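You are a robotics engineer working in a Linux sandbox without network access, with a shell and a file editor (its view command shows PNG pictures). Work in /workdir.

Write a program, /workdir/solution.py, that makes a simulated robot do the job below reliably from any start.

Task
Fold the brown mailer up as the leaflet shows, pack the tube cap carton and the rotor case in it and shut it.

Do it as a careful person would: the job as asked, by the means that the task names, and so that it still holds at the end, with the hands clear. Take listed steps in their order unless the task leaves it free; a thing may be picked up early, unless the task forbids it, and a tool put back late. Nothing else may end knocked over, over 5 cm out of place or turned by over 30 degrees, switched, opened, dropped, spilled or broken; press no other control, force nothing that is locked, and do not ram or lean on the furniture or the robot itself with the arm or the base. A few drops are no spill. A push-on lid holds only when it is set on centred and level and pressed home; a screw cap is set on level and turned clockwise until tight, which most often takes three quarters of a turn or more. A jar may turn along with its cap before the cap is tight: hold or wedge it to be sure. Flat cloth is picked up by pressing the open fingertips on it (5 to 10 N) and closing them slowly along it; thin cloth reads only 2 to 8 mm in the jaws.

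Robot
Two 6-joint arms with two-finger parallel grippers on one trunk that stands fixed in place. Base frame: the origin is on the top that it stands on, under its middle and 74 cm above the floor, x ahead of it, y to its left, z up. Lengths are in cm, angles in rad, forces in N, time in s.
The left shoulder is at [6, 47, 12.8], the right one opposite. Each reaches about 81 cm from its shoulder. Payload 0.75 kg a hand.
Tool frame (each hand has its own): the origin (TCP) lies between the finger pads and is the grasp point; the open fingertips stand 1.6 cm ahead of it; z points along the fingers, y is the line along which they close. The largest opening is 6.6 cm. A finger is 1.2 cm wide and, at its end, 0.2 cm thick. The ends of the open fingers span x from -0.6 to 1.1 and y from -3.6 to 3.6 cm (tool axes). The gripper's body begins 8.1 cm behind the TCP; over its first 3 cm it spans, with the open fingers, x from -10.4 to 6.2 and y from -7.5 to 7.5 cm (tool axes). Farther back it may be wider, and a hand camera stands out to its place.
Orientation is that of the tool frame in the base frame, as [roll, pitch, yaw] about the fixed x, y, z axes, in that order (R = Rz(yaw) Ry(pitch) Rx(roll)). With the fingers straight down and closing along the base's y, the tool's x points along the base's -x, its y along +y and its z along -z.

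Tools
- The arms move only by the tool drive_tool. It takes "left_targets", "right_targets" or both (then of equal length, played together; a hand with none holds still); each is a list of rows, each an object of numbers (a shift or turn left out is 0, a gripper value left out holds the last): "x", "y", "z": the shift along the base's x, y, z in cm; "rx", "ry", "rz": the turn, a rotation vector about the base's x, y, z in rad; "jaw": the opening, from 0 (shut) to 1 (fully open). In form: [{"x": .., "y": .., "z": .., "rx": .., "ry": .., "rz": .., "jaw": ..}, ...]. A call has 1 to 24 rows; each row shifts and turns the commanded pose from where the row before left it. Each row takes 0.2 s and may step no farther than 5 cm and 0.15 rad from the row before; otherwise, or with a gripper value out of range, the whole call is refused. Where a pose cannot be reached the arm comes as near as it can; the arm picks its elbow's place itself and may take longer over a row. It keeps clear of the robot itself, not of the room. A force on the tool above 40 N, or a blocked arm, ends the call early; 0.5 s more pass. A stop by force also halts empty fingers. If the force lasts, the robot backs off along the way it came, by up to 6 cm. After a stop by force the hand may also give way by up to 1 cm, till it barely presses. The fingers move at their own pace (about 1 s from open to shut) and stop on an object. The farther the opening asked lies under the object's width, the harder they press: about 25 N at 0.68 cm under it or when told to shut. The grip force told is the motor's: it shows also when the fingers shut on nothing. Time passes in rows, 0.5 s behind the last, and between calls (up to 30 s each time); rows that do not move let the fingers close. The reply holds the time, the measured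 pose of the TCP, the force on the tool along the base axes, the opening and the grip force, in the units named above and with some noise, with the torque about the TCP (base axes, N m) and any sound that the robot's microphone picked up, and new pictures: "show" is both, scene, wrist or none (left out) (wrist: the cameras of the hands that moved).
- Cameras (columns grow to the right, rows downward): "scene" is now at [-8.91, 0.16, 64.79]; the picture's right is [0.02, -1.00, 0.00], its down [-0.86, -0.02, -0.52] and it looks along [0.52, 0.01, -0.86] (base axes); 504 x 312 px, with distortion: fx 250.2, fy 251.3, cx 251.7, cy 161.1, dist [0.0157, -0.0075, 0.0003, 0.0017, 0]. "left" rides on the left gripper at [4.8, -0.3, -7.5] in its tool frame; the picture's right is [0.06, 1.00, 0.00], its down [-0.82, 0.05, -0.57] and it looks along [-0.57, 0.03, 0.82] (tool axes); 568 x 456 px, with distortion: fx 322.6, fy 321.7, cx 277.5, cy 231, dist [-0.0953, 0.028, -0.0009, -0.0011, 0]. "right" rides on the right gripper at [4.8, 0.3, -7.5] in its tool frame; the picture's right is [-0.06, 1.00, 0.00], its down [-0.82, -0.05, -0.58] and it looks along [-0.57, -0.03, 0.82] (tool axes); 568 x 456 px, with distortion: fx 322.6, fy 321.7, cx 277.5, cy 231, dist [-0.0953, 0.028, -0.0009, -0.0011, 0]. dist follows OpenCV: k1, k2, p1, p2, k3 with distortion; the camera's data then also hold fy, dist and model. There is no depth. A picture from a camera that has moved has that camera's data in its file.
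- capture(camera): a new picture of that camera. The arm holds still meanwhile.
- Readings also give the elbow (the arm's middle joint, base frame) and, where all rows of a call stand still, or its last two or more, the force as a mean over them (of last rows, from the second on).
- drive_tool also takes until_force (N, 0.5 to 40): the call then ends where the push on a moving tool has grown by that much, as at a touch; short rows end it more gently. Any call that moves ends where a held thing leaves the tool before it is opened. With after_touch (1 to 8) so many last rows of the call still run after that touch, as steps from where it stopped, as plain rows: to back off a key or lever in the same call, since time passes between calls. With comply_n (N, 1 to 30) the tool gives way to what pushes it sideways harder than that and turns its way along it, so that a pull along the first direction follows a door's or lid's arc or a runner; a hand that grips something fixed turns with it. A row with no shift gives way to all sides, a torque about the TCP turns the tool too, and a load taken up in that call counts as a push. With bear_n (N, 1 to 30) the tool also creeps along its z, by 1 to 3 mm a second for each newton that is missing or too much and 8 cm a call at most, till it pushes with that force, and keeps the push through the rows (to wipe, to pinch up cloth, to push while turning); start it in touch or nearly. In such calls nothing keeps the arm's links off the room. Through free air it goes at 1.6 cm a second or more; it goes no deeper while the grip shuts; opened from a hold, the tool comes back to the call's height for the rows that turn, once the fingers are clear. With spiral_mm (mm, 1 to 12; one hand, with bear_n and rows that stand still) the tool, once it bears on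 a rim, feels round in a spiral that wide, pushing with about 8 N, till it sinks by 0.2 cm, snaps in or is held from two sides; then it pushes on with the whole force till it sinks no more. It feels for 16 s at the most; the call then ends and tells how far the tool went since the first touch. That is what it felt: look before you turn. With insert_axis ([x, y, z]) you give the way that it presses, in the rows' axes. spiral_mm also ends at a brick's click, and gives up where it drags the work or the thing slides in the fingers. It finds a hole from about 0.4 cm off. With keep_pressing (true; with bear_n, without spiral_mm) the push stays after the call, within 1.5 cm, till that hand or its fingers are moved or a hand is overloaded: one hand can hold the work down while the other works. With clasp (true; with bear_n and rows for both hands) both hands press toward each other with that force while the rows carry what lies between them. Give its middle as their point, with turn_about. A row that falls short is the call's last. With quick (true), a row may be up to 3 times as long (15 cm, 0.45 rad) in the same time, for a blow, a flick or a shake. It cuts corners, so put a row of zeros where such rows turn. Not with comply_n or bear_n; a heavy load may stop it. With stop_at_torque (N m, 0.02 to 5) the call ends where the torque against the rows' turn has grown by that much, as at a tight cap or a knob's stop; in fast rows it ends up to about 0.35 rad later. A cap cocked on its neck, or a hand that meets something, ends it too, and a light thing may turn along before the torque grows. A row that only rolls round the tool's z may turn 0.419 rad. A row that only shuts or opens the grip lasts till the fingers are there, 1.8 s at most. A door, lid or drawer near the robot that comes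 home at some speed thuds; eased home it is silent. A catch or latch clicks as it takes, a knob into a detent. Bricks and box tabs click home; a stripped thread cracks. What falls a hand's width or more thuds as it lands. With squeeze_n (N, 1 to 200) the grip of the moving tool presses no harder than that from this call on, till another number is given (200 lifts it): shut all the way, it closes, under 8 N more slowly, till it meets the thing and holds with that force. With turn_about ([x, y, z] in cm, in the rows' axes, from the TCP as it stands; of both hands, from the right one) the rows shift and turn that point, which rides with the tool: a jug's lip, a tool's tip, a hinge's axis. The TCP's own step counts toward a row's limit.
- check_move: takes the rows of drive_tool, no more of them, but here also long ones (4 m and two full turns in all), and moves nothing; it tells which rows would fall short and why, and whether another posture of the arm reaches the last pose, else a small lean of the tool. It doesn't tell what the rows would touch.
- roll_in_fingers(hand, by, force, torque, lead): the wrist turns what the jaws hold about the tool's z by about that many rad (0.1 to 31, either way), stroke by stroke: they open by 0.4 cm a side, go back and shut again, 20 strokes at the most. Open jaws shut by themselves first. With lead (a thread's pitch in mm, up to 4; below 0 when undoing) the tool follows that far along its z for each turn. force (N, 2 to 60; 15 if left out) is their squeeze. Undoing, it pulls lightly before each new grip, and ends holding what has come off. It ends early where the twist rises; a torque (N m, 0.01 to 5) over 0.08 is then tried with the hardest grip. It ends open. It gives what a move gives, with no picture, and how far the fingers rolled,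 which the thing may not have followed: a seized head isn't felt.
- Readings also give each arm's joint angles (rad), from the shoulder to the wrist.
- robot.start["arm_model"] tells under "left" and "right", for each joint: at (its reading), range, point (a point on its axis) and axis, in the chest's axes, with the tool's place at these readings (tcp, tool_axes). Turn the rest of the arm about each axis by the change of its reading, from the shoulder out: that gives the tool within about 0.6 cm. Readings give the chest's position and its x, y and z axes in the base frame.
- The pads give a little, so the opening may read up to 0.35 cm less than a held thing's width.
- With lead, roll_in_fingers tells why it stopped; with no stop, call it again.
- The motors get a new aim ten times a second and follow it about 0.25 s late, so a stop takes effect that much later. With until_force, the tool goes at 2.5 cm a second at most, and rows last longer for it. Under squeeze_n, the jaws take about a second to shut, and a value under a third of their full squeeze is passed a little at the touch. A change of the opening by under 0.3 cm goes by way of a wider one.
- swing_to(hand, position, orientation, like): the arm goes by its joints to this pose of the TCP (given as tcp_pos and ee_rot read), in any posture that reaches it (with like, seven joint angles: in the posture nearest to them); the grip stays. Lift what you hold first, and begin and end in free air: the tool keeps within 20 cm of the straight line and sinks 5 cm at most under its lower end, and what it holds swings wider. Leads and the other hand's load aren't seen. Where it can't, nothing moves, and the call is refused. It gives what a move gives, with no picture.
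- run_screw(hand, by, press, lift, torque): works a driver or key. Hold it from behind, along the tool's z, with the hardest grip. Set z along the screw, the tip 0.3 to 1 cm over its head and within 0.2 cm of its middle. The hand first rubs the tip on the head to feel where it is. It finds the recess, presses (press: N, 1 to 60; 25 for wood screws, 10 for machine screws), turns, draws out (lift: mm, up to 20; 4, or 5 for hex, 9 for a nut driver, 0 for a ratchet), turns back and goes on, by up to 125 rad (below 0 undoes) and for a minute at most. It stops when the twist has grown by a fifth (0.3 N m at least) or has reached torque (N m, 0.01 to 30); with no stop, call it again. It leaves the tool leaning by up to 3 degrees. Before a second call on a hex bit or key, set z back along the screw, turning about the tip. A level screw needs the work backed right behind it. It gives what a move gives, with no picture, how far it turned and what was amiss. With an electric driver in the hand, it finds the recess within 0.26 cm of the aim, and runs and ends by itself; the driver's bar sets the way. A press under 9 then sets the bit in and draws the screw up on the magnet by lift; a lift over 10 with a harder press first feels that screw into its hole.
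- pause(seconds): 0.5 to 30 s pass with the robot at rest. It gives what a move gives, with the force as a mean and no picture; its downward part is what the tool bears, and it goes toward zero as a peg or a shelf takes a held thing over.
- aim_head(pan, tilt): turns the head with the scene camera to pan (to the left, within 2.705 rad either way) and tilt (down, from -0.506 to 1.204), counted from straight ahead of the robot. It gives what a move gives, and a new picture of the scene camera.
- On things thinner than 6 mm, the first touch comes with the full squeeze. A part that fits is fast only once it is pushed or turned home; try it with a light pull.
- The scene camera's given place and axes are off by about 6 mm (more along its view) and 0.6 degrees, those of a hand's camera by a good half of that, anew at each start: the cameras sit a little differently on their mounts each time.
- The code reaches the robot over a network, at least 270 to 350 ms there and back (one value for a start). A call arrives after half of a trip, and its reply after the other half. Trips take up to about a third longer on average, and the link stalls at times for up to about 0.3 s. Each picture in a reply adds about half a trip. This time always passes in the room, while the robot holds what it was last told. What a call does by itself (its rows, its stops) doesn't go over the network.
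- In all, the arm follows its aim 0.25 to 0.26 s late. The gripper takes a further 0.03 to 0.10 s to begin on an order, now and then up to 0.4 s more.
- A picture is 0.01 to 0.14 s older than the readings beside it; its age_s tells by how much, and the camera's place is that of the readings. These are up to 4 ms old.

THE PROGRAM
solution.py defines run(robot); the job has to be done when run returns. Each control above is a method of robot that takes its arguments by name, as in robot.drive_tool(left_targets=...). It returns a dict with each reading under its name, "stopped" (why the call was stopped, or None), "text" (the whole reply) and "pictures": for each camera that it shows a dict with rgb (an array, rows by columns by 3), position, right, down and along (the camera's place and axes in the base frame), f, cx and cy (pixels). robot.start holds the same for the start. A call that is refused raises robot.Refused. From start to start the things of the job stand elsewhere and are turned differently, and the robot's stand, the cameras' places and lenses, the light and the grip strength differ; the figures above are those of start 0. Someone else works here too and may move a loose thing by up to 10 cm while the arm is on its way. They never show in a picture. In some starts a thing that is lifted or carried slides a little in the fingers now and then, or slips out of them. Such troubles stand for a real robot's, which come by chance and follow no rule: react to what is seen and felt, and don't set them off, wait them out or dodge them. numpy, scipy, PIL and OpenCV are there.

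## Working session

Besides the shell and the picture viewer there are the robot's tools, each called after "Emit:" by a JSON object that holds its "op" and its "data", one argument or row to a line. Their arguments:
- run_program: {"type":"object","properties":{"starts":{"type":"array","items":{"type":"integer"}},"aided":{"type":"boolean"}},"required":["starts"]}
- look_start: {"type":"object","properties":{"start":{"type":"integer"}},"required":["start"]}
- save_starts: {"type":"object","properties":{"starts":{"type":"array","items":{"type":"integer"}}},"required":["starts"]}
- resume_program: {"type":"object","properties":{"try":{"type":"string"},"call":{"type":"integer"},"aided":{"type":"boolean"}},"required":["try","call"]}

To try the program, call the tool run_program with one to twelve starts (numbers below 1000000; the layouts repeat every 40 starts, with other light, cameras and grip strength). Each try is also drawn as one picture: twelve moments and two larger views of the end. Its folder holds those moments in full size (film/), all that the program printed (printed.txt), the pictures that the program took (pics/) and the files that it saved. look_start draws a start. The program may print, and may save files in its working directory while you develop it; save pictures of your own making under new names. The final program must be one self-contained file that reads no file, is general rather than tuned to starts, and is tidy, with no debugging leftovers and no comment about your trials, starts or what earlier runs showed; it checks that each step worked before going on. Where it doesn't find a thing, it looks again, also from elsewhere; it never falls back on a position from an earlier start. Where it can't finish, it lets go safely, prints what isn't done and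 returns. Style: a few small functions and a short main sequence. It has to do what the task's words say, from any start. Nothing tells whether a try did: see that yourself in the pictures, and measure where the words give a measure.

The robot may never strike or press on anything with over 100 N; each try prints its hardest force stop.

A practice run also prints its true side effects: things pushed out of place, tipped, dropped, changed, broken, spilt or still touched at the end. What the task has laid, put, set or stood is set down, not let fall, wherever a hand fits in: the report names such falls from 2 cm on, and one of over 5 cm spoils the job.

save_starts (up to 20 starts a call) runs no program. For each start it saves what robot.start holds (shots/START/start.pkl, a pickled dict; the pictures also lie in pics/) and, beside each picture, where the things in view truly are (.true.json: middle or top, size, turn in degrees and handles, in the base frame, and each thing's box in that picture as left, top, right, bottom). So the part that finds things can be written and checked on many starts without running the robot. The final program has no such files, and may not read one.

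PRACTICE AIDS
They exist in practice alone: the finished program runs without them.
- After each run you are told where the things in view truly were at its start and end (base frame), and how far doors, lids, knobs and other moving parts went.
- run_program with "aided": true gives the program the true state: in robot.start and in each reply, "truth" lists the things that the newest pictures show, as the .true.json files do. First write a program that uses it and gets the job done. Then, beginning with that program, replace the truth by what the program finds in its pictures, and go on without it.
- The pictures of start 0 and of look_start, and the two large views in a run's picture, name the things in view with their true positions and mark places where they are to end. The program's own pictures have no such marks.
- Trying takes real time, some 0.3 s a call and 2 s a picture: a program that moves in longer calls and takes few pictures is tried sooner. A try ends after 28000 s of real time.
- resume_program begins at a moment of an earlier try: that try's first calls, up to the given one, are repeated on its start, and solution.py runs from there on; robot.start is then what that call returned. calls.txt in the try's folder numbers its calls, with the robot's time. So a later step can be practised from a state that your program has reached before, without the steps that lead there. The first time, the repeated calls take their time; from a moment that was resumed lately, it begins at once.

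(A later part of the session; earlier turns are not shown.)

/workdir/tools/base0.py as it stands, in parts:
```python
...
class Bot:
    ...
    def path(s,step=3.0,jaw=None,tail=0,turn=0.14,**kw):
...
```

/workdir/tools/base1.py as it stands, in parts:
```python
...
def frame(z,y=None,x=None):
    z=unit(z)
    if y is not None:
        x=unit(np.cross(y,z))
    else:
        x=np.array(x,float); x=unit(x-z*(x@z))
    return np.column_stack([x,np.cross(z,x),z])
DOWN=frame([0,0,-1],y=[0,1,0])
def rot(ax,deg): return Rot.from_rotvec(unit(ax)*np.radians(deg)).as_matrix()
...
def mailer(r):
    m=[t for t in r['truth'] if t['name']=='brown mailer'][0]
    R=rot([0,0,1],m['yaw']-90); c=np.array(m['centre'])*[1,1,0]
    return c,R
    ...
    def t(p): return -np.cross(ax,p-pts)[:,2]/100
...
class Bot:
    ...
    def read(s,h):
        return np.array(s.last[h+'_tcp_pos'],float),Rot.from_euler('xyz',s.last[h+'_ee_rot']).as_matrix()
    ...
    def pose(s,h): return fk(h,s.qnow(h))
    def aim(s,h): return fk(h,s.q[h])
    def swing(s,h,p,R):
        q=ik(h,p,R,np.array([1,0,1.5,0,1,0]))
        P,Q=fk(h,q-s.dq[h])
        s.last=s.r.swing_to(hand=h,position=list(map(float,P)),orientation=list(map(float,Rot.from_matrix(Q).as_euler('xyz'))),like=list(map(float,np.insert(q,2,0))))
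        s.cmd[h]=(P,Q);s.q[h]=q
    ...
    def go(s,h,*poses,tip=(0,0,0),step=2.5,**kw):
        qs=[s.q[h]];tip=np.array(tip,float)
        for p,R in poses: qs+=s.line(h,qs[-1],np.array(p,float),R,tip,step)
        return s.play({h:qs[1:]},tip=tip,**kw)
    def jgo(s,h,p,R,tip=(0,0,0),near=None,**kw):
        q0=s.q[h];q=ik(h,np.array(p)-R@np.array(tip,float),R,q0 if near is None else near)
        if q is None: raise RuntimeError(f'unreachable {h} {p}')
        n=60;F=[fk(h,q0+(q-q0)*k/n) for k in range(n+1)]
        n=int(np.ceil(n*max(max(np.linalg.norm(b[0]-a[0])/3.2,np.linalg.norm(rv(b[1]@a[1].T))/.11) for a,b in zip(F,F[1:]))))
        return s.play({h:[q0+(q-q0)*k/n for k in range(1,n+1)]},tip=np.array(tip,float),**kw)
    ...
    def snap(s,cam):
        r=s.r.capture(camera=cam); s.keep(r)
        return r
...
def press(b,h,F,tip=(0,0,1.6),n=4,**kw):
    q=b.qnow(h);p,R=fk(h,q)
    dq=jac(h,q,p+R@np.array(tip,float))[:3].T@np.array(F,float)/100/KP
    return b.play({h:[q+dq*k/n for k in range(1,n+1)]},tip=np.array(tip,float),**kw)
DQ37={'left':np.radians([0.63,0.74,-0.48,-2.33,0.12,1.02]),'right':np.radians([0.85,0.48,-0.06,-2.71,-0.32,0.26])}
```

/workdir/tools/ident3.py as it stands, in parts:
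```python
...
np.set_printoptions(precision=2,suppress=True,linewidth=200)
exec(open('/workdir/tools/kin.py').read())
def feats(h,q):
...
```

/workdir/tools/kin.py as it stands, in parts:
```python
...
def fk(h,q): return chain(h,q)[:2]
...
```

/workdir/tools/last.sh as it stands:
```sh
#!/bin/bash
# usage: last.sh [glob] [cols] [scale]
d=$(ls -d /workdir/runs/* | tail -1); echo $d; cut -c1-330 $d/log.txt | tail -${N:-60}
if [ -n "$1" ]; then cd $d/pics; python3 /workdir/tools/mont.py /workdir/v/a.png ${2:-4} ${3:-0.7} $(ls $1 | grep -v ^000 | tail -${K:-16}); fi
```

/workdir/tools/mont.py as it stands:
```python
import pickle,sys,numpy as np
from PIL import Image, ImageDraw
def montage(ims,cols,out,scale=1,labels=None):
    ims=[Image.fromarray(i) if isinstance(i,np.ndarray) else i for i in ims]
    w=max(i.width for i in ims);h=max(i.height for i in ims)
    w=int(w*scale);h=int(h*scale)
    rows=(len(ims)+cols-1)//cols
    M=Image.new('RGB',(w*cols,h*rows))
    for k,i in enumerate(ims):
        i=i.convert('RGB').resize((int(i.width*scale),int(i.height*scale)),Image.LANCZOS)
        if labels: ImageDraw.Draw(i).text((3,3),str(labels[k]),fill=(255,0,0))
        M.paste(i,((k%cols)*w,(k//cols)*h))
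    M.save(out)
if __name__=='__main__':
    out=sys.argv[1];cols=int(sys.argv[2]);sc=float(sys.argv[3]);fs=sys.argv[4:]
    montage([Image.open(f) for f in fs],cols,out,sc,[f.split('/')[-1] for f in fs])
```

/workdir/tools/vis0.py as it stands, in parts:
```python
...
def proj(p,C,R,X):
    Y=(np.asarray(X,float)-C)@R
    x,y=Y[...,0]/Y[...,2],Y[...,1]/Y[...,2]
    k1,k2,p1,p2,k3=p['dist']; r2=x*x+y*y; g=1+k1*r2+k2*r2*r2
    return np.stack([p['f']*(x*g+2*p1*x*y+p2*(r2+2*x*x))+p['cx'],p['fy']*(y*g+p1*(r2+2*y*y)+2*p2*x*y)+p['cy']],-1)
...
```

View /workdir/v/a.png

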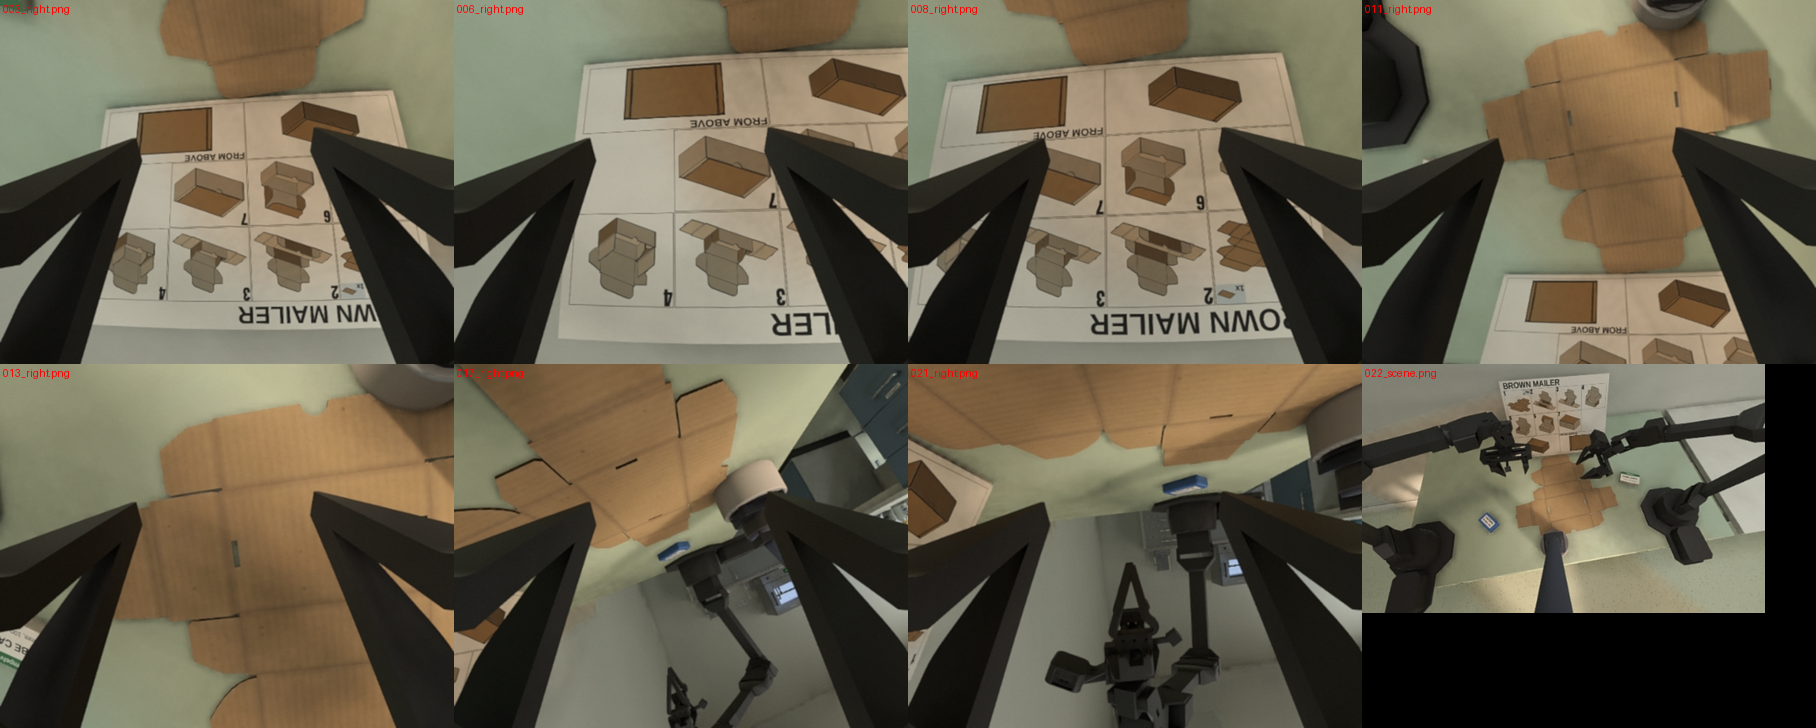

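```bash
cd /workdir && cat tools/base1.py - > solution.py <<'E'
def run(robot):
    b=Bot(robot,DQ37)
    c,M=mailer(robot.start); b.c,b.M=c,M
    W=lambda p:c+M@np.array(p,float)
    b.swing('left',[25,30,20],DOWN);b.swing('right',[25,-30,20],DOWN)
    Rl=M@frame([0,0,-1],y=[1,0,0]); tipc=[0,0,1.6]
    b.jgo('left',W([0,5,8]),Rl,tipc,jaw=1)
    for z in (1,0.5,0.3): b.go('left',(W([0,5,z]),Rl),tip=tipc,step=1)
    press(b,'left',[0,0,-18])
    a=np.radians(45)
    Rr=M@frame([0,np.cos(a),-np.sin(a)],y=[0,np.sin(a),np.cos(a)])
    tip=np.array([0.0,-3.5,1.6])
    b.jgo('right',W([2.5,-23,7]),Rr,tip)
    b.go('right',(W([2.5,-22.5,1]),Rr),(W([2.5,-22,0.2]),Rr),(W([2.5,-21.5,-0.05]),Rr),tip=tip,step=.5)
    b.go('right',(W([2.5,-19.8,0]),Rr),tip=tip,step=.3,show='wrist')
    arc=lambda a,r,v0=-14.55:W([2.5,v0-r*np.cos(np.radians(a)),r*np.sin(np.radians(a))])
    for a in (15,30,45):
        b.go('right',*[(arc(k,5.25),Rr) for k in (a-10,a-5,a)],tip=tip,step=.5,show='wrist')
    b.go('right',(arc(45,8),Rr),tip=tip,step=.5,show='wrist')
    robot.pause(seconds=5);b.snap('right');b.snap('scene')
    robot.pause(seconds=20);b.snap('right')
E
```

```text
(no output)
```

Emit:
{"op": "run_program", "data": {
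  "starts": [37],
  "aided": true
}}

```text
start 37: the program ran to its end; ended at 61 s after 19 calls; force stops 0; side effects: mailer is still touched; picture: runs/013_start37/film.png
truly, at the start (base frame, cm): brown mailer middle [22.7, 2.4, 0.2], turned 95.0 degrees; tube cap carton middle [18.8, 30.3, 0.9], turned 23.0 degrees; brown mailer inside top [22.3, 2.3, 0.3], turned 95.0 degrees; rotor case middle [18.2, -29.6, 0.9], turned 30.0 degrees; brown mailer left wall top middle [24.0, -12.2, 0.2], turned to -0.0 degrees (shut 90.0, open 0.0); brown mailer left outer wall middle [23.7, -8.9, 0.2], turned to -0.0 degrees (shut 90.0, open 0.0); brown mailer left inner wall middle [24.3, -15.3, 0.2], turned to -0.0 degrees (shut 90.0, open 0.0); brown mailer left front ear middle [31.6, -7.1, 0.2], turned to -0.0 degrees (shut 90.0, open 0.0); brown mailer left back ear middle [15.7, -8.6, 0.2], turned to 0.0 degrees (shut 90.0, open 0.0); brown mailer front wall middle [30.7, 3.1, 0.2], turned to 0.0 degrees (shut 90.0, open 0.0); brown mailer right front ear middle [29.7, 13.3, 0.2], turned to -0.0 degrees (shut 90.0, open 0.0); brown mailer back wall middle [14.6, 1.6, 0.2], turned to -0.0 degrees (shut 90.0, open 0.0); brown mailer right outer wall middle [21.7, 13.6, 0.2], turned to -0.0 degrees (shut 90.0, open 0.0); brown mailer right wall top middle [21.4, 16.9, 0.2], turned to -0.0 degrees (shut 90.0, open 0.0); brown mailer right inner wall middle [21.1, 20.1, 0.2], turned to -0.0 degrees (shut 90.0, open 0.0); brown mailer left lid wing middle [7.6, -8.4, 0.2], turned to 0.0 degrees (shut 90.0, open 0.0)
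truly, at the end (base frame, cm): brown mailer middle [22.8, 2.6, 0.2], turned 97.0 degrees; tube cap carton middle [18.8, 30.3, 0.9], turned 23.0 degrees; brown mailer inside top [22.4, 2.6, 0.3], turned 97.0 degrees; rotor case middle [18.2, -29.6, 0.9], turned 30.0 degrees; brown mailer right outer wall middle [21.5, 13.8, 0.2], turned to 0.1 degrees (shut 90.0, open 0.0); brown mailer left inner wall middle [24.9, -15.0, 0.5], turned to 7.6 degrees (shut 90.0, open 0.0); brown mailer right back ear middle [13.7, 11.9, 0.2], turned to 0.1 degrees (shut 90.0, open 0.0); brown mailer back wall middle [14.8, 1.7, 0.2], turned to 0.0 degrees (shut 90.0, open 0.0); brown mailer right wall top middle [21.2, 17.1, 0.2], turned to -0.0 degrees (shut 90.0, open 0.0); brown mailer right front ear middle [29.6, 13.7, 0.2], turned to 0.0 degrees (shut 90.0, open 0.0); brown mailer front wall middle [30.8, 3.5, 0.2], turned to 0.0 degrees (shut 90.0, open 0.0); brown mailer left wall top middle [24.5, -11.9, 0.2], turned to -1.1 degrees (shut 90.0, open 0.0); brown mailer left outer wall middle [24.1, -8.6, 0.2], turned to 0.1 degrees (shut 90.0, open 0.0); brown mailer right inner wall middle [20.8, 20.3, 0.2], turned to -0.0 degrees (shut 90.0, open 0.0); brown mailer left front ear middle [31.9, -6.7, 0.2], turned to -0.0 degrees (shut 90.0, open 0.0); brown mailer left back ear middle [16.1, -8.5, 0.2], turned to 0.0 degrees (shut 90.0, open 0.0)
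truly, parts that move: brown mailer left wall top turns from 90 (shut) to 0 (open) degrees: -0 at the start, -1.2 to 11.7 on the way, -1.1 at the end; brown mailer left outer wall turns from 90 (shut) to 0 (open) degrees: -0 at the start, -0.1 to 0.6 on the way, 0.1 at the end; brown mailer left inner wall turns from 90 (shut) to 0 (open) degrees: -0 at the start, -0 to 26.8 on the way, 7.6 at the end; brown mailer left front ear turns from 90 (shut) to 0 (open) degrees: -0 at the start, -0 to -0 on the way, -0 at the end; brown mailer left back ear turns from 90 (shut) to 0 (open) degrees: 0 at the start, 0 to 0 on the way, 0 at the end; brown mailer front wall turns from 90 (shut) to 0 (open) degrees: 0 at the start, 0 to 0 on the way, 0 at the end; brown mailer right front ear turns from 90 (shut) to 0 (open) degrees: -0 at the start, -0 to -0 on the way, 0 at the end; brown mailer back wall turns from 90 (shut) to 0 (open) degrees: -0 at the start, -0 to 0.1 on the way, 0 at the end
```

```bash
cd /workdir && tools/last.sh '*.png' 4 0.7
```

```text
/workdir/runs/013_start37
7 l to [0. 5. 8.] err [ 0.05 -0.29 -0.01] F [-1.7, 4.5, -1.1] w 6.59 
10 l to [0. 5. 1.] err [-0.08  0.02 -0.03] F [1.5, -1.6, 2.7] w 6.59 
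11 l to [0.  5.  0.5] err [-0.09  0.02 -0.12] F [0.0, -1.1, 3.1] w 6.59 
12 l to [0.  5.  0.3] err [-0.1   0.04  0.03] F [-1.4, 1.8, 7.2] w 6.59 
14 l to [-0.44  6.15 -1.39] err [ 0.33 -1.11  1.68] F [2.0, -2.4, 23.0] w 6.56 
18 r to [  2.5 -23.    7. ] err [ 0.01  0.05 -0.07] F [0.1, 0.3, 1.9] w 6.59 
22 r to [  2.5  -21.5   -0.05] err [ 0.05 -0.03  0.1 ] F [-2.4, -2.9, 1.7] w 6.59 
24 r to [  2.5 -19.8   0. ] err [ 0.46 -0.86 -0.05] F [-2.9, -14.9, 9.5] w 6.59 
  TRUTH#1 base [22.8, 2.5, 0.2] yaw 96.0 tilt 0  
26 r to [  2.5  -19.62   1.36] err [ 0.57 -0.96 -0.29] F [0.8, -7.6, -3.6] w 6.59 
  TRUTH#2 base [22.8, 2.6, 0.2] yaw 96.0 tilt 0  liw=4 low=1 lwt=4
28 r to [  2.5  -19.1    2.62] err [ 0.6  -1.09 -0.33] F [-0.6, -10.7, -0.7] w 6.59 
  TRUTH#3 base [22.8, 2.6, 0.2] yaw 96.0 tilt 0  liw=12 lwt=11
30 r to [  2.5  -18.26   3.71] err [ 0.76 -1.05 -0.04] F [-3.1, -14.2, 4.2] w 6.59 
  TRUTH#4 base [22.8, 2.6, 0.2] yaw 97.0 tilt 0  liw=27 lwt=12
32 r to [  2.5  -20.21   5.66] err [-0.06  0.03 -0.08] F [4.5, 3.0, -3.2] w 6.59 
  TRUTH#5 base [22.8, 2.6, 0.2] yaw 97.0 tilt 0  liw=8 lwt=-1
  TRUTH#6 base [22.8, 2.6, 0.2] yaw 97.0 tilt 0  liw=8 lwt=-1
  TRUTH#7 base [22.8, 2.6, 0.2] yaw 97.0 tilt 0  liw=8 lwt=-1
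  TRUTH#8 base [22.8, 2.6, 0.2] yaw 97.0 tilt 0  liw=8 lwt=-1
```

View /workdir/v/a.png

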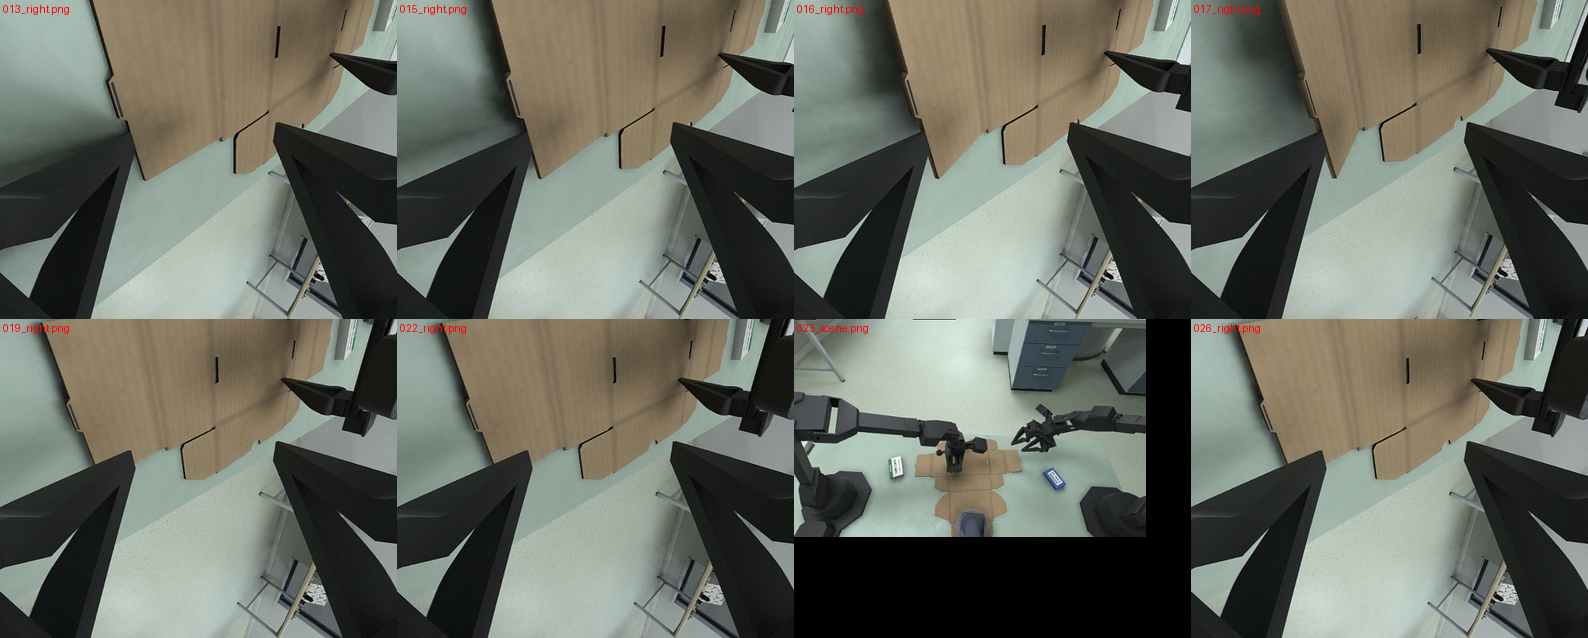

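```bash
cd /workdir
cat tools/base1.py - > solution.py <<'E'
def run(robot):
    b=Bot(robot,DQ37)
    b.swing('left',[25,15,20],DOWN);b.swing('right',[25,-25,20],DOWN)
    a=np.radians(32)
    Rr=frame([0,np.cos(a),-np.sin(a)],y=[-1,0,0])
    b.jgo('right',[25,-9,24],Rr)
    for yaw,j in ((0,1),(0,0),(-90,0),(-90,1)):
        b.jgo('left',[25,14,18],rot([0,0,1],yaw)@DOWN,jaw=j,tail=6)
        b.snap('right')
E
```

```text
(no output)
```

Emit:
{"op": "run_program", "data": {
  "starts": [37],
  "aided": true
}}

```text
start 37: the program crashed; ended at 11 s after 5 calls; force stops 0; side effects: none; picture: runs/014_start37/film.png
truly, at the start (base frame, cm): brown mailer middle [22.7, 2.4, 0.2], turned 95.0 degrees; tube cap carton middle [18.8, 30.3, 0.9], turned 23.0 degrees; brown mailer inside top [22.3, 2.3, 0.3], turned 95.0 degrees; rotor case middle [18.2, -29.6, 0.9], turned 30.0 degrees; brown mailer left wall top middle [24.0, -12.2, 0.2], turned to -0.0 degrees (shut 90.0, open 0.0); brown mailer left outer wall middle [23.7, -8.9, 0.2], turned to -0.0 degrees (shut 90.0, open 0.0); brown mailer left inner wall middle [24.3, -15.3, 0.2], turned to -0.0 degrees (shut 90.0, open 0.0); brown mailer left front ear middle [31.6, -7.1, 0.2], turned to -0.0 degrees (shut 90.0, open 0.0); brown mailer left back ear middle [15.7, -8.6, 0.2], turned to 0.0 degrees (shut 90.0, open 0.0); brown mailer front wall middle [30.7, 3.1, 0.2], turned to 0.0 degrees (shut 90.0, open 0.0); brown mailer right front ear middle [29.7, 13.3, 0.2], turned to -0.0 degrees (shut 90.0, open 0.0); brown mailer back wall middle [14.6, 1.6, 0.2], turned to -0.0 degrees (shut 90.0, open 0.0); brown mailer right outer wall middle [21.7, 13.6, 0.2], turned to -0.0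 degrees (shut 90.0, open 0.0); brown mailer right wall top middle [21.4, 16.9, 0.2], turned to -0.0 degrees (shut 90.0, open 0.0); brown mailer right inner wall middle [21.1, 20.1, 0.2], turned to -0.0 degrees (shut 90.0, open 0.0); brown mailer left lid wing middle [7.6, -8.4, 0.2], turned to 0.0 degrees (shut 90.0, open 0.0)
truly, at the end (base frame, cm): brown mailer middle [22.7, 2.4, 0.2], turned 95.0 degrees; tube cap carton middle [18.8, 30.3, 0.9], turned 23.0 degrees; brown mailer inside top [22.3, 2.3, 0.3], turned 95.0 degrees; rotor case middle [18.2, -29.6, 0.9], turned 30.0 degrees; brown mailer right outer wall middle [21.7, 13.6, 0.2], turned to -0.0 degrees (shut 90.0, open 0.0); brown mailer right wall top middle [21.4, 16.9, 0.2], turned to -0.0 degrees (shut 90.0, open 0.0); brown mailer right front ear middle [29.7, 13.3, 0.2], turned to -0.0 degrees (shut 90.0, open 0.0); brown mailer right inner wall middle [21.1, 20.1, 0.2], turned to -0.0 degrees (shut 90.0, open 0.0); brown mailer right back ear middle [13.8, 11.8, 0.2], turned to 0.0 degrees (shut 90.0, open 0.0); brown mailer front wall middle [30.7, 3.1, 0.2], turned to 0.0 degrees (shut 90.0, open 0.0); brown mailer left outer wall middle [23.7, -8.9, 0.2], turned to -0.0 degrees (shut 90.0, open 0.0); brown mailer left wall top middle [24.0, -12.2, 0.2], turned to -0.0 degrees (shut 90.0, open 0.0); brown mailer back wall middle [14.6, 1.6, 0.2], turned to -0.0 degrees (shut 90.0, open 0.0); brown mailer left inner wall middle [24.3, -15.3, 0.2], turned to -0.0 degrees (shut 90.0, open 0.0); brown mailer left front ear middle [31.6, -7.1, 0.2], turned to -0.0 degrees (shut 90.0, open 0.0); brown mailer left back ear middle [15.7, -8.6, 0.2], turned to 0.0 degrees (shut 90.0, open 0.0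)
truly, parts that move: brown mailer left wall top turns from 90 (shut) to 0 (open) degrees: -0 at the start, -0 to -0 on the way, -0 at the end; brown mailer left outer wall turns from 90 (shut) to 0 (open) degrees: -0 at the start, -0 to -0 on the way, -0 at the end; brown mailer left inner wall turns from 90 (shut) to 0 (open) degrees: -0 at the start, -0 to -0 on the way, -0 at the end; brown mailer left front ear turns from 90 (shut) to 0 (open) degrees: -0 at the start, -0 to -0 on the way, -0 at the end; brown mailer left back ear turns from 90 (shut) to 0 (open) degrees: 0 at the start, 0 to 0 on the way, 0 at the end; brown mailer front wall turns from 90 (shut) to 0 (open) degrees: 0 at the start, 0 to 0 on the way, 0 at the end; brown mailer right front ear turns from 90 (shut) to 0 (open) degrees: -0 at the start, -0 to -0 on the way, -0 at the end; brown mailer back wall turns from 90 (shut) to 0 (open) degrees: -0 at the start, -0 to -0 on the way, -0 at the end
Traceback (most recent call last):
  File "solution.py", line 157, in run
    b.jgo('left',[25,14,18],rot([0,0,1],yaw)@DOWN,jaw=j,tail=6)
    ~~~~~^^^^^^^^^^^^^^^^^^^^^^^^^^^^^^^^^^^^^^^^^^^^^^^^^^^^^^
  File "solution.py", line 109, in jgo
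    return s.play({h:[q0+(q-q0)*k/n for k in range(1,n+1)]},tip=np.array(tip,float),**kw)
           ~~~~~~^^^^^^^^^^^^^^^^^^^^^^^^^^^^^^^^^^^^^^^^^^^^^^^^^^^^^^^^^^^^^^^^^^^^^^^^
  File "solution.py", line 113, in play
    qs=list(qs)+[qs[-1]]*(n-len(qs));q0=s.q[h];way=s.way[h];p0,R0=s.cmd[h];rows[h]=[];states[h]=[]
                 ~~^^^^
IndexError: list index out of range
```

```bash
cd /workdir && cat > tools/handview.py <<'E'
import sys,glob;sys.path.insert(0,'/workdir/tools')
from vis0 import *
exec(open('/workdir/tools/kin.py').read())
d=sorted(glob.glob('/workdir/runs/*'))[-1];out=[]
for i,f in enumerate(sorted(glob.glob(d+'/snap*.pkl'))):
    r,q=pickle.load(open(f,'rb'));p=r['pictures']['right'] if 'pictures' in r else r
    P,R=fk('right',q['right']);mt=np.array([4.8,.3,-7.5]);mR=Rot.from_matrix(np.array([[-0.06,1,0],[-.82,-.05,-.58],[-.57,-.03,.82]]).T).as_matrix()
    C=P+R@mt;Rc=R@mR;PL,RL=fk('left',q['left'])
    s=18;A,Z=np.meshgrid(np.arange(-13,13,1/s),np.arange(-24,4,1/s))
    X=np.stack([A,A*0,Z],-1) if i<2 else np.stack([A*0,A,Z],-1)
    uv=proj(p,C,Rc,PL+X@RL.T).astype(np.float32);im=cv2.remap(p['rgb'],uv[...,0],uv[...,1],cv2.INTER_CUBIC)
    im=(255*(im/255)**.6).astype(np.uint8)[...,::-1].copy()
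    for a in range(-12,13,2):
        for z in range(-24,4,2):
            cv2.circle(im,(int((a+13)*s),int((z+24)*s)),1,(0,0,255),-1)
            if a==-12: cv2.putText(im,str(z),(0,int((z+24)*s)+4),0,.4,(0,0,255))
        cv2.putText(im,str(a),(int((a+13)*s)-6,im.shape[0]-4),0,.4,(0,0,255))
    out.append(im)
cv2.imwrite('/workdir/v/a.png',np.hstack(out))
E
python3 tools/handview.py; tools/last.sh
```

```text
/workdir/runs/014_start37
8 r to [25. -9. 24.] err [-0.04 -0.04 -0.25] F [0.9, 1.1, 3.0] w 6.59 
11 l to [25. 14. 18.] err [ 0.01  0.07 -0.04] F [-0.1, 0.1, 1.0] w 6.59 
  TRUTH#1 base [22.7, 2.4, 0.2] yaw 95.0 tilt 0  
```

View /workdir/v/a.png

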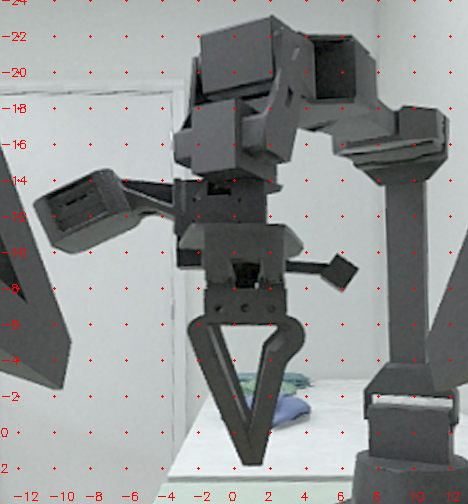

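```bash
cd /workdir && sed -e 's/n=int(np.ceil(n\*max(max/n=1+int((n*max(max/' tools/base1.py > tools/base2.py && cat >> tools/base2.py <<'E'
U,V,Z=np.eye(3)
def lean(lu,lv,y):
    return frame([-np.tan(np.radians(lu)),-np.tan(np.radians(lv)),-1],y=y)
def cs(a): return np.cos(np.radians(a)),np.sin(np.radians(a))
class Box(Bot):
    """moves in box coordinates"""
    def W(s,p): return s.c+s.M@np.array(p,float)
    def mv(s,h,pts,R,tip=(0,0,1.6),step=1.,**kw):
        pts=np.array(pts,float).reshape(-1,3);Rs=R if isinstance(R,list) else [R]*len(pts)
        return s.go(h,*[(s.W(p),s.M@Q) for p,Q in zip(pts,Rs)],tip=tip,step=step,**kw)
    def jv(s,h,p,R,tip=(0,0,1.6),**kw): return s.jgo(h,s.W(p),s.M@R,tip,**kw)
    def at(s,h,tip=(0,0,1.6),aim=True):
        p,R=s.aim(h) if aim else s.pose(h)
        return s.M.T@(p+R@np.array(tip,float)-s.c),s.M.T@R
    def up(s,h,dz=8,d=(0,0,0),**kw):
        p,R=s.at(h); return s.mv(h,p+[0,0,dz]+np.array(d),R,step=2.5,**kw)
    def hold(s,h,p,R,jaw,F=18):
        s.jv(h,np.array(p)+[0,0,9],R,jaw=jaw)
        s.mv(h,[np.array(p)+[0,0,1.5]],R,step=2.5);s.mv(h,np.array(p)+[0,0,.3],R,step=.4)
        press(s,h,[0,0,-F])
    def see(s,cam='scene'):
        r=s.snap(cam)
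        return r
def begin(robot,dq=DQ37):
    b=Box(robot,dq)
    r=robot.start if any(t['name']=='brown mailer' for t in robot.start.get('truth',[])) else robot.capture(camera='scene')
    b.c,b.M=mailer(r)
    b.swing('left',[25,30,20],DOWN);b.swing('right',[25,-30,20],DOWN)
    return b
def tipof(w,side=-1,x=0): return np.array([x,side*w/2,1.6])
E
cat tools/base2.py - > solution.py <<'E'
def run(robot):
    b=begin(robot)
    b.hold('left',[-1.5,0,0.3],lean(0,35,U),0.5)
    # front wall: right hand, lower finger = -y side
    R=lean(25,-25,-U);tip=tipof(3.3)+[0,-0.1,0]
    low=min((-.6,.6),key=lambda x:(R@[x,0,0])[2]);tip[0]=low
    v=-3
    b.jv('right',[12,v,6],R,tip,jaw=.5)
    b.mv('right',[[12,v,1],[11.8,v,.3],[11.7,v,-.1]],R,tip,step=.8)
    b.mv('right',[10.5,v,-.05],R,tip,step=.3,show='wrist')
    arc=lambda a,r:[5.16+r*cs(a)[0],v,.1+r*cs(a)[1]]
    b.mv('right',[arc(k,5.3) for k in range(4,31,4)],R,tip,show='both')
    b.mv('right',[arc(k,5.3) for k in range(35,61,5)],R,tip,show='both')
    b.mv('right',arc(55,7),R,tip,show='wrist')
    b.mv('right',[arc(30,7),arc(20,6.5)],R,tip)
    for a in (70,90,100,110):
        b.mv('right',[arc(k,4.8) for k in range(a-(50 if a==70 else 30),a+1,10)],R,tip,show='both')
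        b.mv('right',[arc(k,4.8) for k in (a-10,a-20,a-30)],R,tip,show='wrist')
E
```

```text
(no output)
```

Emit:
{"op": "run_program", "data": {
  "starts": [37],
  "aided": true
}}

```text
start 37: the program ran to its end; ended at 49 s after 21 calls; force stops 0; side effects: mailer is still touched; picture: runs/015_start37/film.png
truly, at the start (base frame, cm): brown mailer middle [22.7, 2.4, 0.2], turned 95.0 degrees; tube cap carton middle [18.8, 30.3, 0.9], turned 23.0 degrees; brown mailer inside top [22.3, 2.3, 0.3], turned 95.0 degrees; rotor case middle [18.2, -29.6, 0.9], turned 30.0 degrees; brown mailer left wall top middle [24.0, -12.2, 0.2], turned to -0.0 degrees (shut 90.0, open 0.0); brown mailer left outer wall middle [23.7, -8.9, 0.2], turned to -0.0 degrees (shut 90.0, open 0.0); brown mailer left inner wall middle [24.3, -15.3, 0.2], turned to -0.0 degrees (shut 90.0, open 0.0); brown mailer left front ear middle [31.6, -7.1, 0.2], turned to -0.0 degrees (shut 90.0, open 0.0); brown mailer left back ear middle [15.7, -8.6, 0.2], turned to 0.0 degrees (shut 90.0, open 0.0); brown mailer front wall middle [30.7, 3.1, 0.2], turned to 0.0 degrees (shut 90.0, open 0.0); brown mailer right front ear middle [29.7, 13.3, 0.2], turned to -0.0 degrees (shut 90.0, open 0.0); brown mailer back wall middle [14.6, 1.6, 0.2], turned to -0.0 degrees (shut 90.0, open 0.0); brown mailer right outer wall middle [21.7, 13.6, 0.2], turned to -0.0 degrees (shut 90.0, open 0.0); brown mailer right wall top middle [21.4, 16.9, 0.2], turned to -0.0 degrees (shut 90.0, open 0.0); brown mailer right inner wall middle [21.1, 20.1, 0.2], turned to -0.0 degrees (shut 90.0, open 0.0); brown mailer left lid wing middle [7.6, -8.4, 0.2], turned to 0.0 degrees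 (shut 90.0, open 0.0)
truly, at the end (base frame, cm): brown mailer middle [22.6, 2.4, 0.2], turned 95.0 degrees; tube cap carton middle [18.8, 30.3, 0.9], turned 23.0 degrees; brown mailer inside top [22.2, 2.4, 0.3], turned 95.0 degrees; rotor case middle [18.2, -29.6, 0.9], turned 30.0 degrees; brown mailer back wall middle [14.6, 1.7, 0.2], turned to 0.0 degrees (shut 90.0, open 0.0); brown mailer front wall middle [30.7, 3.1, 0.2], turned to 1.2 degrees (shut 90.0, open 0.0); brown mailer left front ear middle [31.5, -7.1, 0.2], turned to 0.0 degrees (shut 90.0, open 0.0); brown mailer right outer wall middle [21.6, 13.7, 0.2], turned to 0.0 degrees (shut 90.0, open 0.0); brown mailer right back ear middle [13.8, 11.9, 0.2], turned to 0.0 degrees (shut 90.0, open 0.0); brown mailer left outer wall middle [23.7, -8.9, 0.2], turned to 0.0 degrees (shut 90.0, open 0.0); brown mailer left back ear middle [15.7, -8.5, 0.2], turned to 0.0 degrees (shut 90.0, open 0.0); brown mailer right front ear middle [29.6, 13.3, 0.2], turned to 0.0 degrees (shut 90.0, open 0.0); brown mailer right wall top middle [21.3, 16.9, 0.2], turned to -0.0 degrees (shut 90.0, open 0.0); brown mailer left wall top middle [24.0, -12.1, 0.2], turned to -0.0 degrees (shut 90.0, open 0.0); brown mailer lid middle [6.7, 0.9, 0.2], turned to -0.0 degrees (shut 90.0, open 0.0); brown mailer right lid wing middle [5.8, 10.2, 0.2], turned to 0.0 degrees (shut 90.0, open 0.0)
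truly, parts that move: brown mailer left wall top turns from 90 (shut) to 0 (open) degrees: -0 at the start, -0 to -0 on the way, -0 at the end; brown mailer left outer wall turns from 90 (shut) to 0 (open) degrees: -0 at the start, -0 to -0 on the way, 0 at the end; brown mailer left inner wall turns from 90 (shut) to 0 (open) degrees: -0 at the start, -0 to -0 on the way, -0 at the end; brown mailer left front ear turns from 90 (shut) to 0 (open) degrees: -0 at the start, -0 to -0 on the way, 0 at the end; brown mailer left back ear turns from 90 (shut) to 0 (open) degrees: 0 at the start, 0 to 0 on the way, 0 at the end; brown mailer front wall turns from 90 (shut) to 0 (open) degrees: 0 at the start, 0 to 1.3 on the way, 1.2 at the end; brown mailer right front ear turns from 90 (shut) to 0 (open) degrees: -0 at the start, -0 to -0 on the way, 0 at the end; brown mailer back wall turns from 90 (shut) to 0 (open) degrees: -0 at the start, -0 to -0 on the way, 0 at the end
```

```bash
cd /workdir && K=20 tools/last.sh '*.png' 5 0.65
```

```text
/workdir/runs/015_start37
8 l to [-1.5  0.   9.3] err [ 0.04 -0.11  0.11] F [-1.4, 3.8, 0.5] w 3.3 
10 l to [-1.5  0.   1.8] err [-0.06  0.12  0.04] F [-0.1, 0.0, 2.6] w 3.3 
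12 l to [-1.5  0.   0.6] err [-0.07 -0.11  0.27] F [-0.1, 1.2, 5.8] w 3.3 
14 l to [-2.55  1.64 -1.65] err [ 0.92 -1.61  2.46] F [3.7, -6.0, 22.4] w 3.3 
18 r to [12. -3.  6.] err [ 0.01 -0.04 -0.08] F [-6.3, -6.7, -0.7] w 3.3 
21 r to [11.7 -3.  -0.1] err [0.25 0.01 0.16] F [2.2, 0.5, 4.5] w 3.26 
23 r to [10.5  -3.   -0.05] err [ 0.56 -0.29  0.11] F [8.9, 7.7, -2.1] w 3.3 
  TRUTH#1 base [22.7, 2.4, 0.2] yaw 95.0 tilt 0  
26 r to [ 9.84 -3.    2.59] err [-0.05 -0.2  -0.28] F [4.2, 4.2, -3.1] w 3.3 
  TRUTH#2 base [22.7, 2.4, 0.2] yaw 95.0 tilt 0  fw=1
28 r to [ 7.81 -3.    4.69] err [ 0.08 -0.01 -0.17] F [7.1, 7.6, -1.1] w 3.3 
  TRUTH#3 base [22.7, 2.4, 0.2] yaw 95.0 tilt 0  fw=1
30 r to [ 9.18 -3.    5.83] err [ 0.06 -0.06 -0.06] F [-5.5, -5.9, 0.0] w 3.3 
  TRUTH#4 base [22.7, 2.4, 0.2] yaw 95.0 tilt 0  fw=1
32 r to [11.27 -3.    2.32] err [-0.01 -0.12 -0.13] F [1.9, 2.0, 2.0] w 3.3 
35 r to [ 6.8  -3.    4.61] err [ 0.   -0.06 -0.03] F [5.6, 7.9, -1.2] w 3.3 
  TRUTH#5 base [22.7, 2.4, 0.2] yaw 95.0 tilt 0  fw=1
37 r to [ 8.84 -3.    3.19] err [-0.03  0.08  0.04] F [-4.9, -5.9, -0.6] w 3.3 
  TRUTH#6 base [22.7, 2.4, 0.2] yaw 95.0 tilt 0  fw=1
39 r to [ 5.16 -3.    4.9 ] err [ 0.09  0.1  -0.13] F [6.9, 7.5, -0.9] w 3.3 
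  TRUTH#7 base [22.7, 2.4, 0.2] yaw 95.0 tilt 0  fw=1
41 r to [ 7.56 -3.    4.26] err [ 0.13 -0.02 -0.01] F [-5.5, -6.1, 0.2] w 3.3 
  TRUTH#8 base [22.7, 2.4, 0.2] yaw 95.0 tilt 0  fw=1
43 r to [ 4.33 -3.    4.83] err [ 0.04 -0.   -0.08] F [5.2, 7.6, -1.8] w 3.3 
  TRUTH#9 base [22.7, 2.4, 0.2] yaw 95.0 tilt 0  fw=1
45 r to [ 6.8  -3.    4.61] err [ 0.07 -0.02  0.08] F [-5.5, -5.6, 0.3] w 3.3 
  TRUTH#10 base [22.7, 2.4, 0.2] yaw 95.0 tilt 0  fw=1
47 r to [ 3.52 -3.    4.61] err [-0.01  0.06 -0.01] F [5.9, 7.1, -0.8] w 3.3 
  TRUTH#11 base [22.6, 2.4, 0.2] yaw 95.0 tilt 0  fw=1
49 r to [ 5.99 -3.    4.83] err [ 0.06 -0.01 -0.02] F [-4.9, -6.3, -1.1] w 3.3 
  TRUTH#12 base [22.6, 2.4, 0.2] yaw 95.0 tilt 0  fw=1
```

View /workdir/v/a.png

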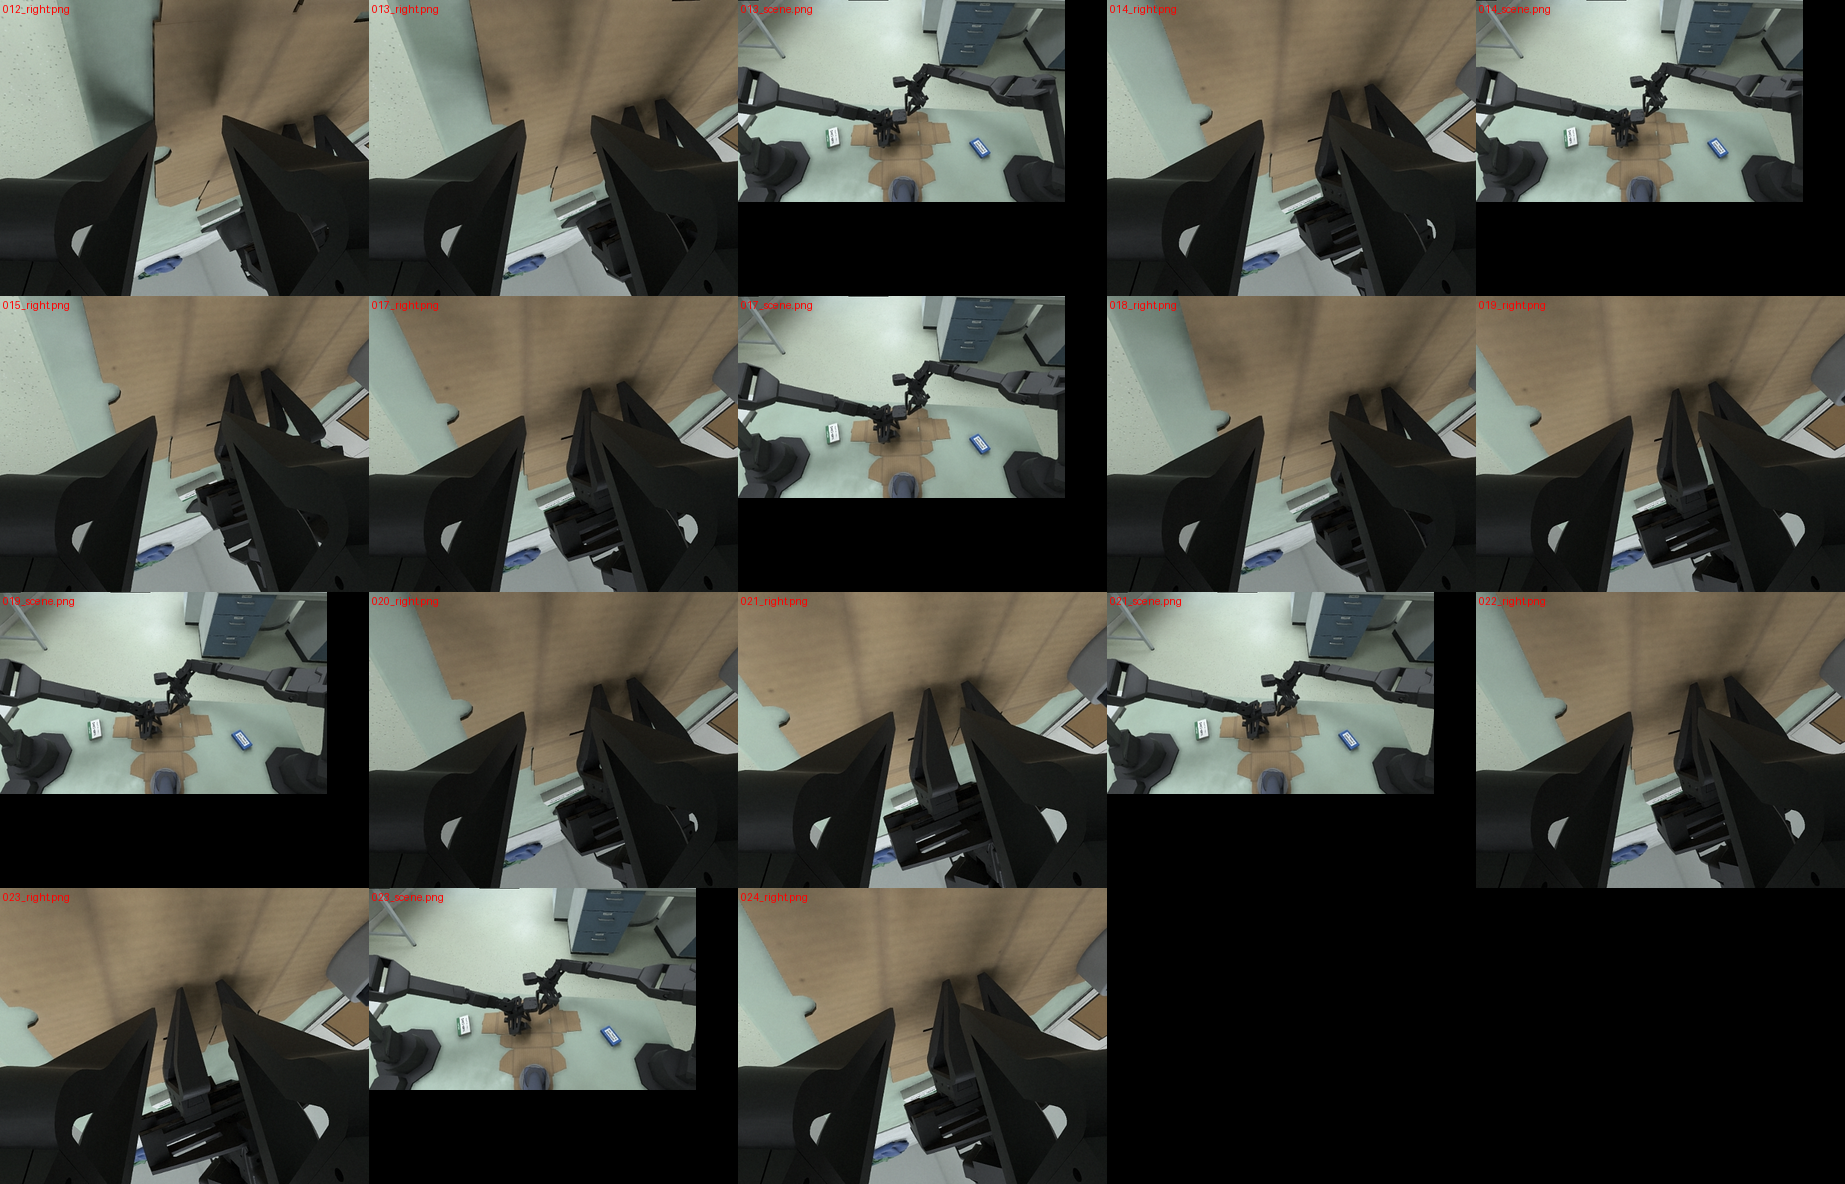

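```bash
cd /workdir && cat tools/base2.py - > solution.py <<'E'
def run(robot):
    b=begin(robot)
    b.hold('left',[-1.5,0,0],lean(0,35,U),0.5)
    R=lean(35,-20,-U);tip=tipof(3.3)+[0,-0.1,0]
    low=min((-.6,.6),key=lambda x:(R@[x,0,0])[2]);tip[0]=low
    v=-3
    b.jv('right',[12,v,6],R,tip,jaw=.5)
    b.mv('right',[[12,v,1],[11.8,v,.3],[11.7,v,-.15]],R,tip,step=.8)
    b.mv('right',[9.8,v,-.1],R,tip,step=.3,show='wrist')
    arc=lambda a,r:[5.16+r*cs(a)[0],v,-.1+r*cs(a)[1]]
    for a in (4,8,12,20):
        b.mv('right',[arc(a,4.65)],R,tip,step=.1,show='wrist')
    b.mv('right',[arc(k,4.8) for k in range(25,61,5)],R,tip,show='wrist')
    b.mv('right',arc(55,7),R,tip,show='wrist')
    b.mv('right',[arc(30,7),arc(20,6.5)],R,tip)
    for a in (70,90,100,110):
        b.mv('right',[arc(k,4.8) for k in range(a-(50 if a==70 else 30),a+1,10)],R,tip,show='wrist')
        b.mv('right',[arc(k,4.8) for k in (a-10,a-20,a-30)],R,tip,show='wrist')
E
```

```text
(no output)
```

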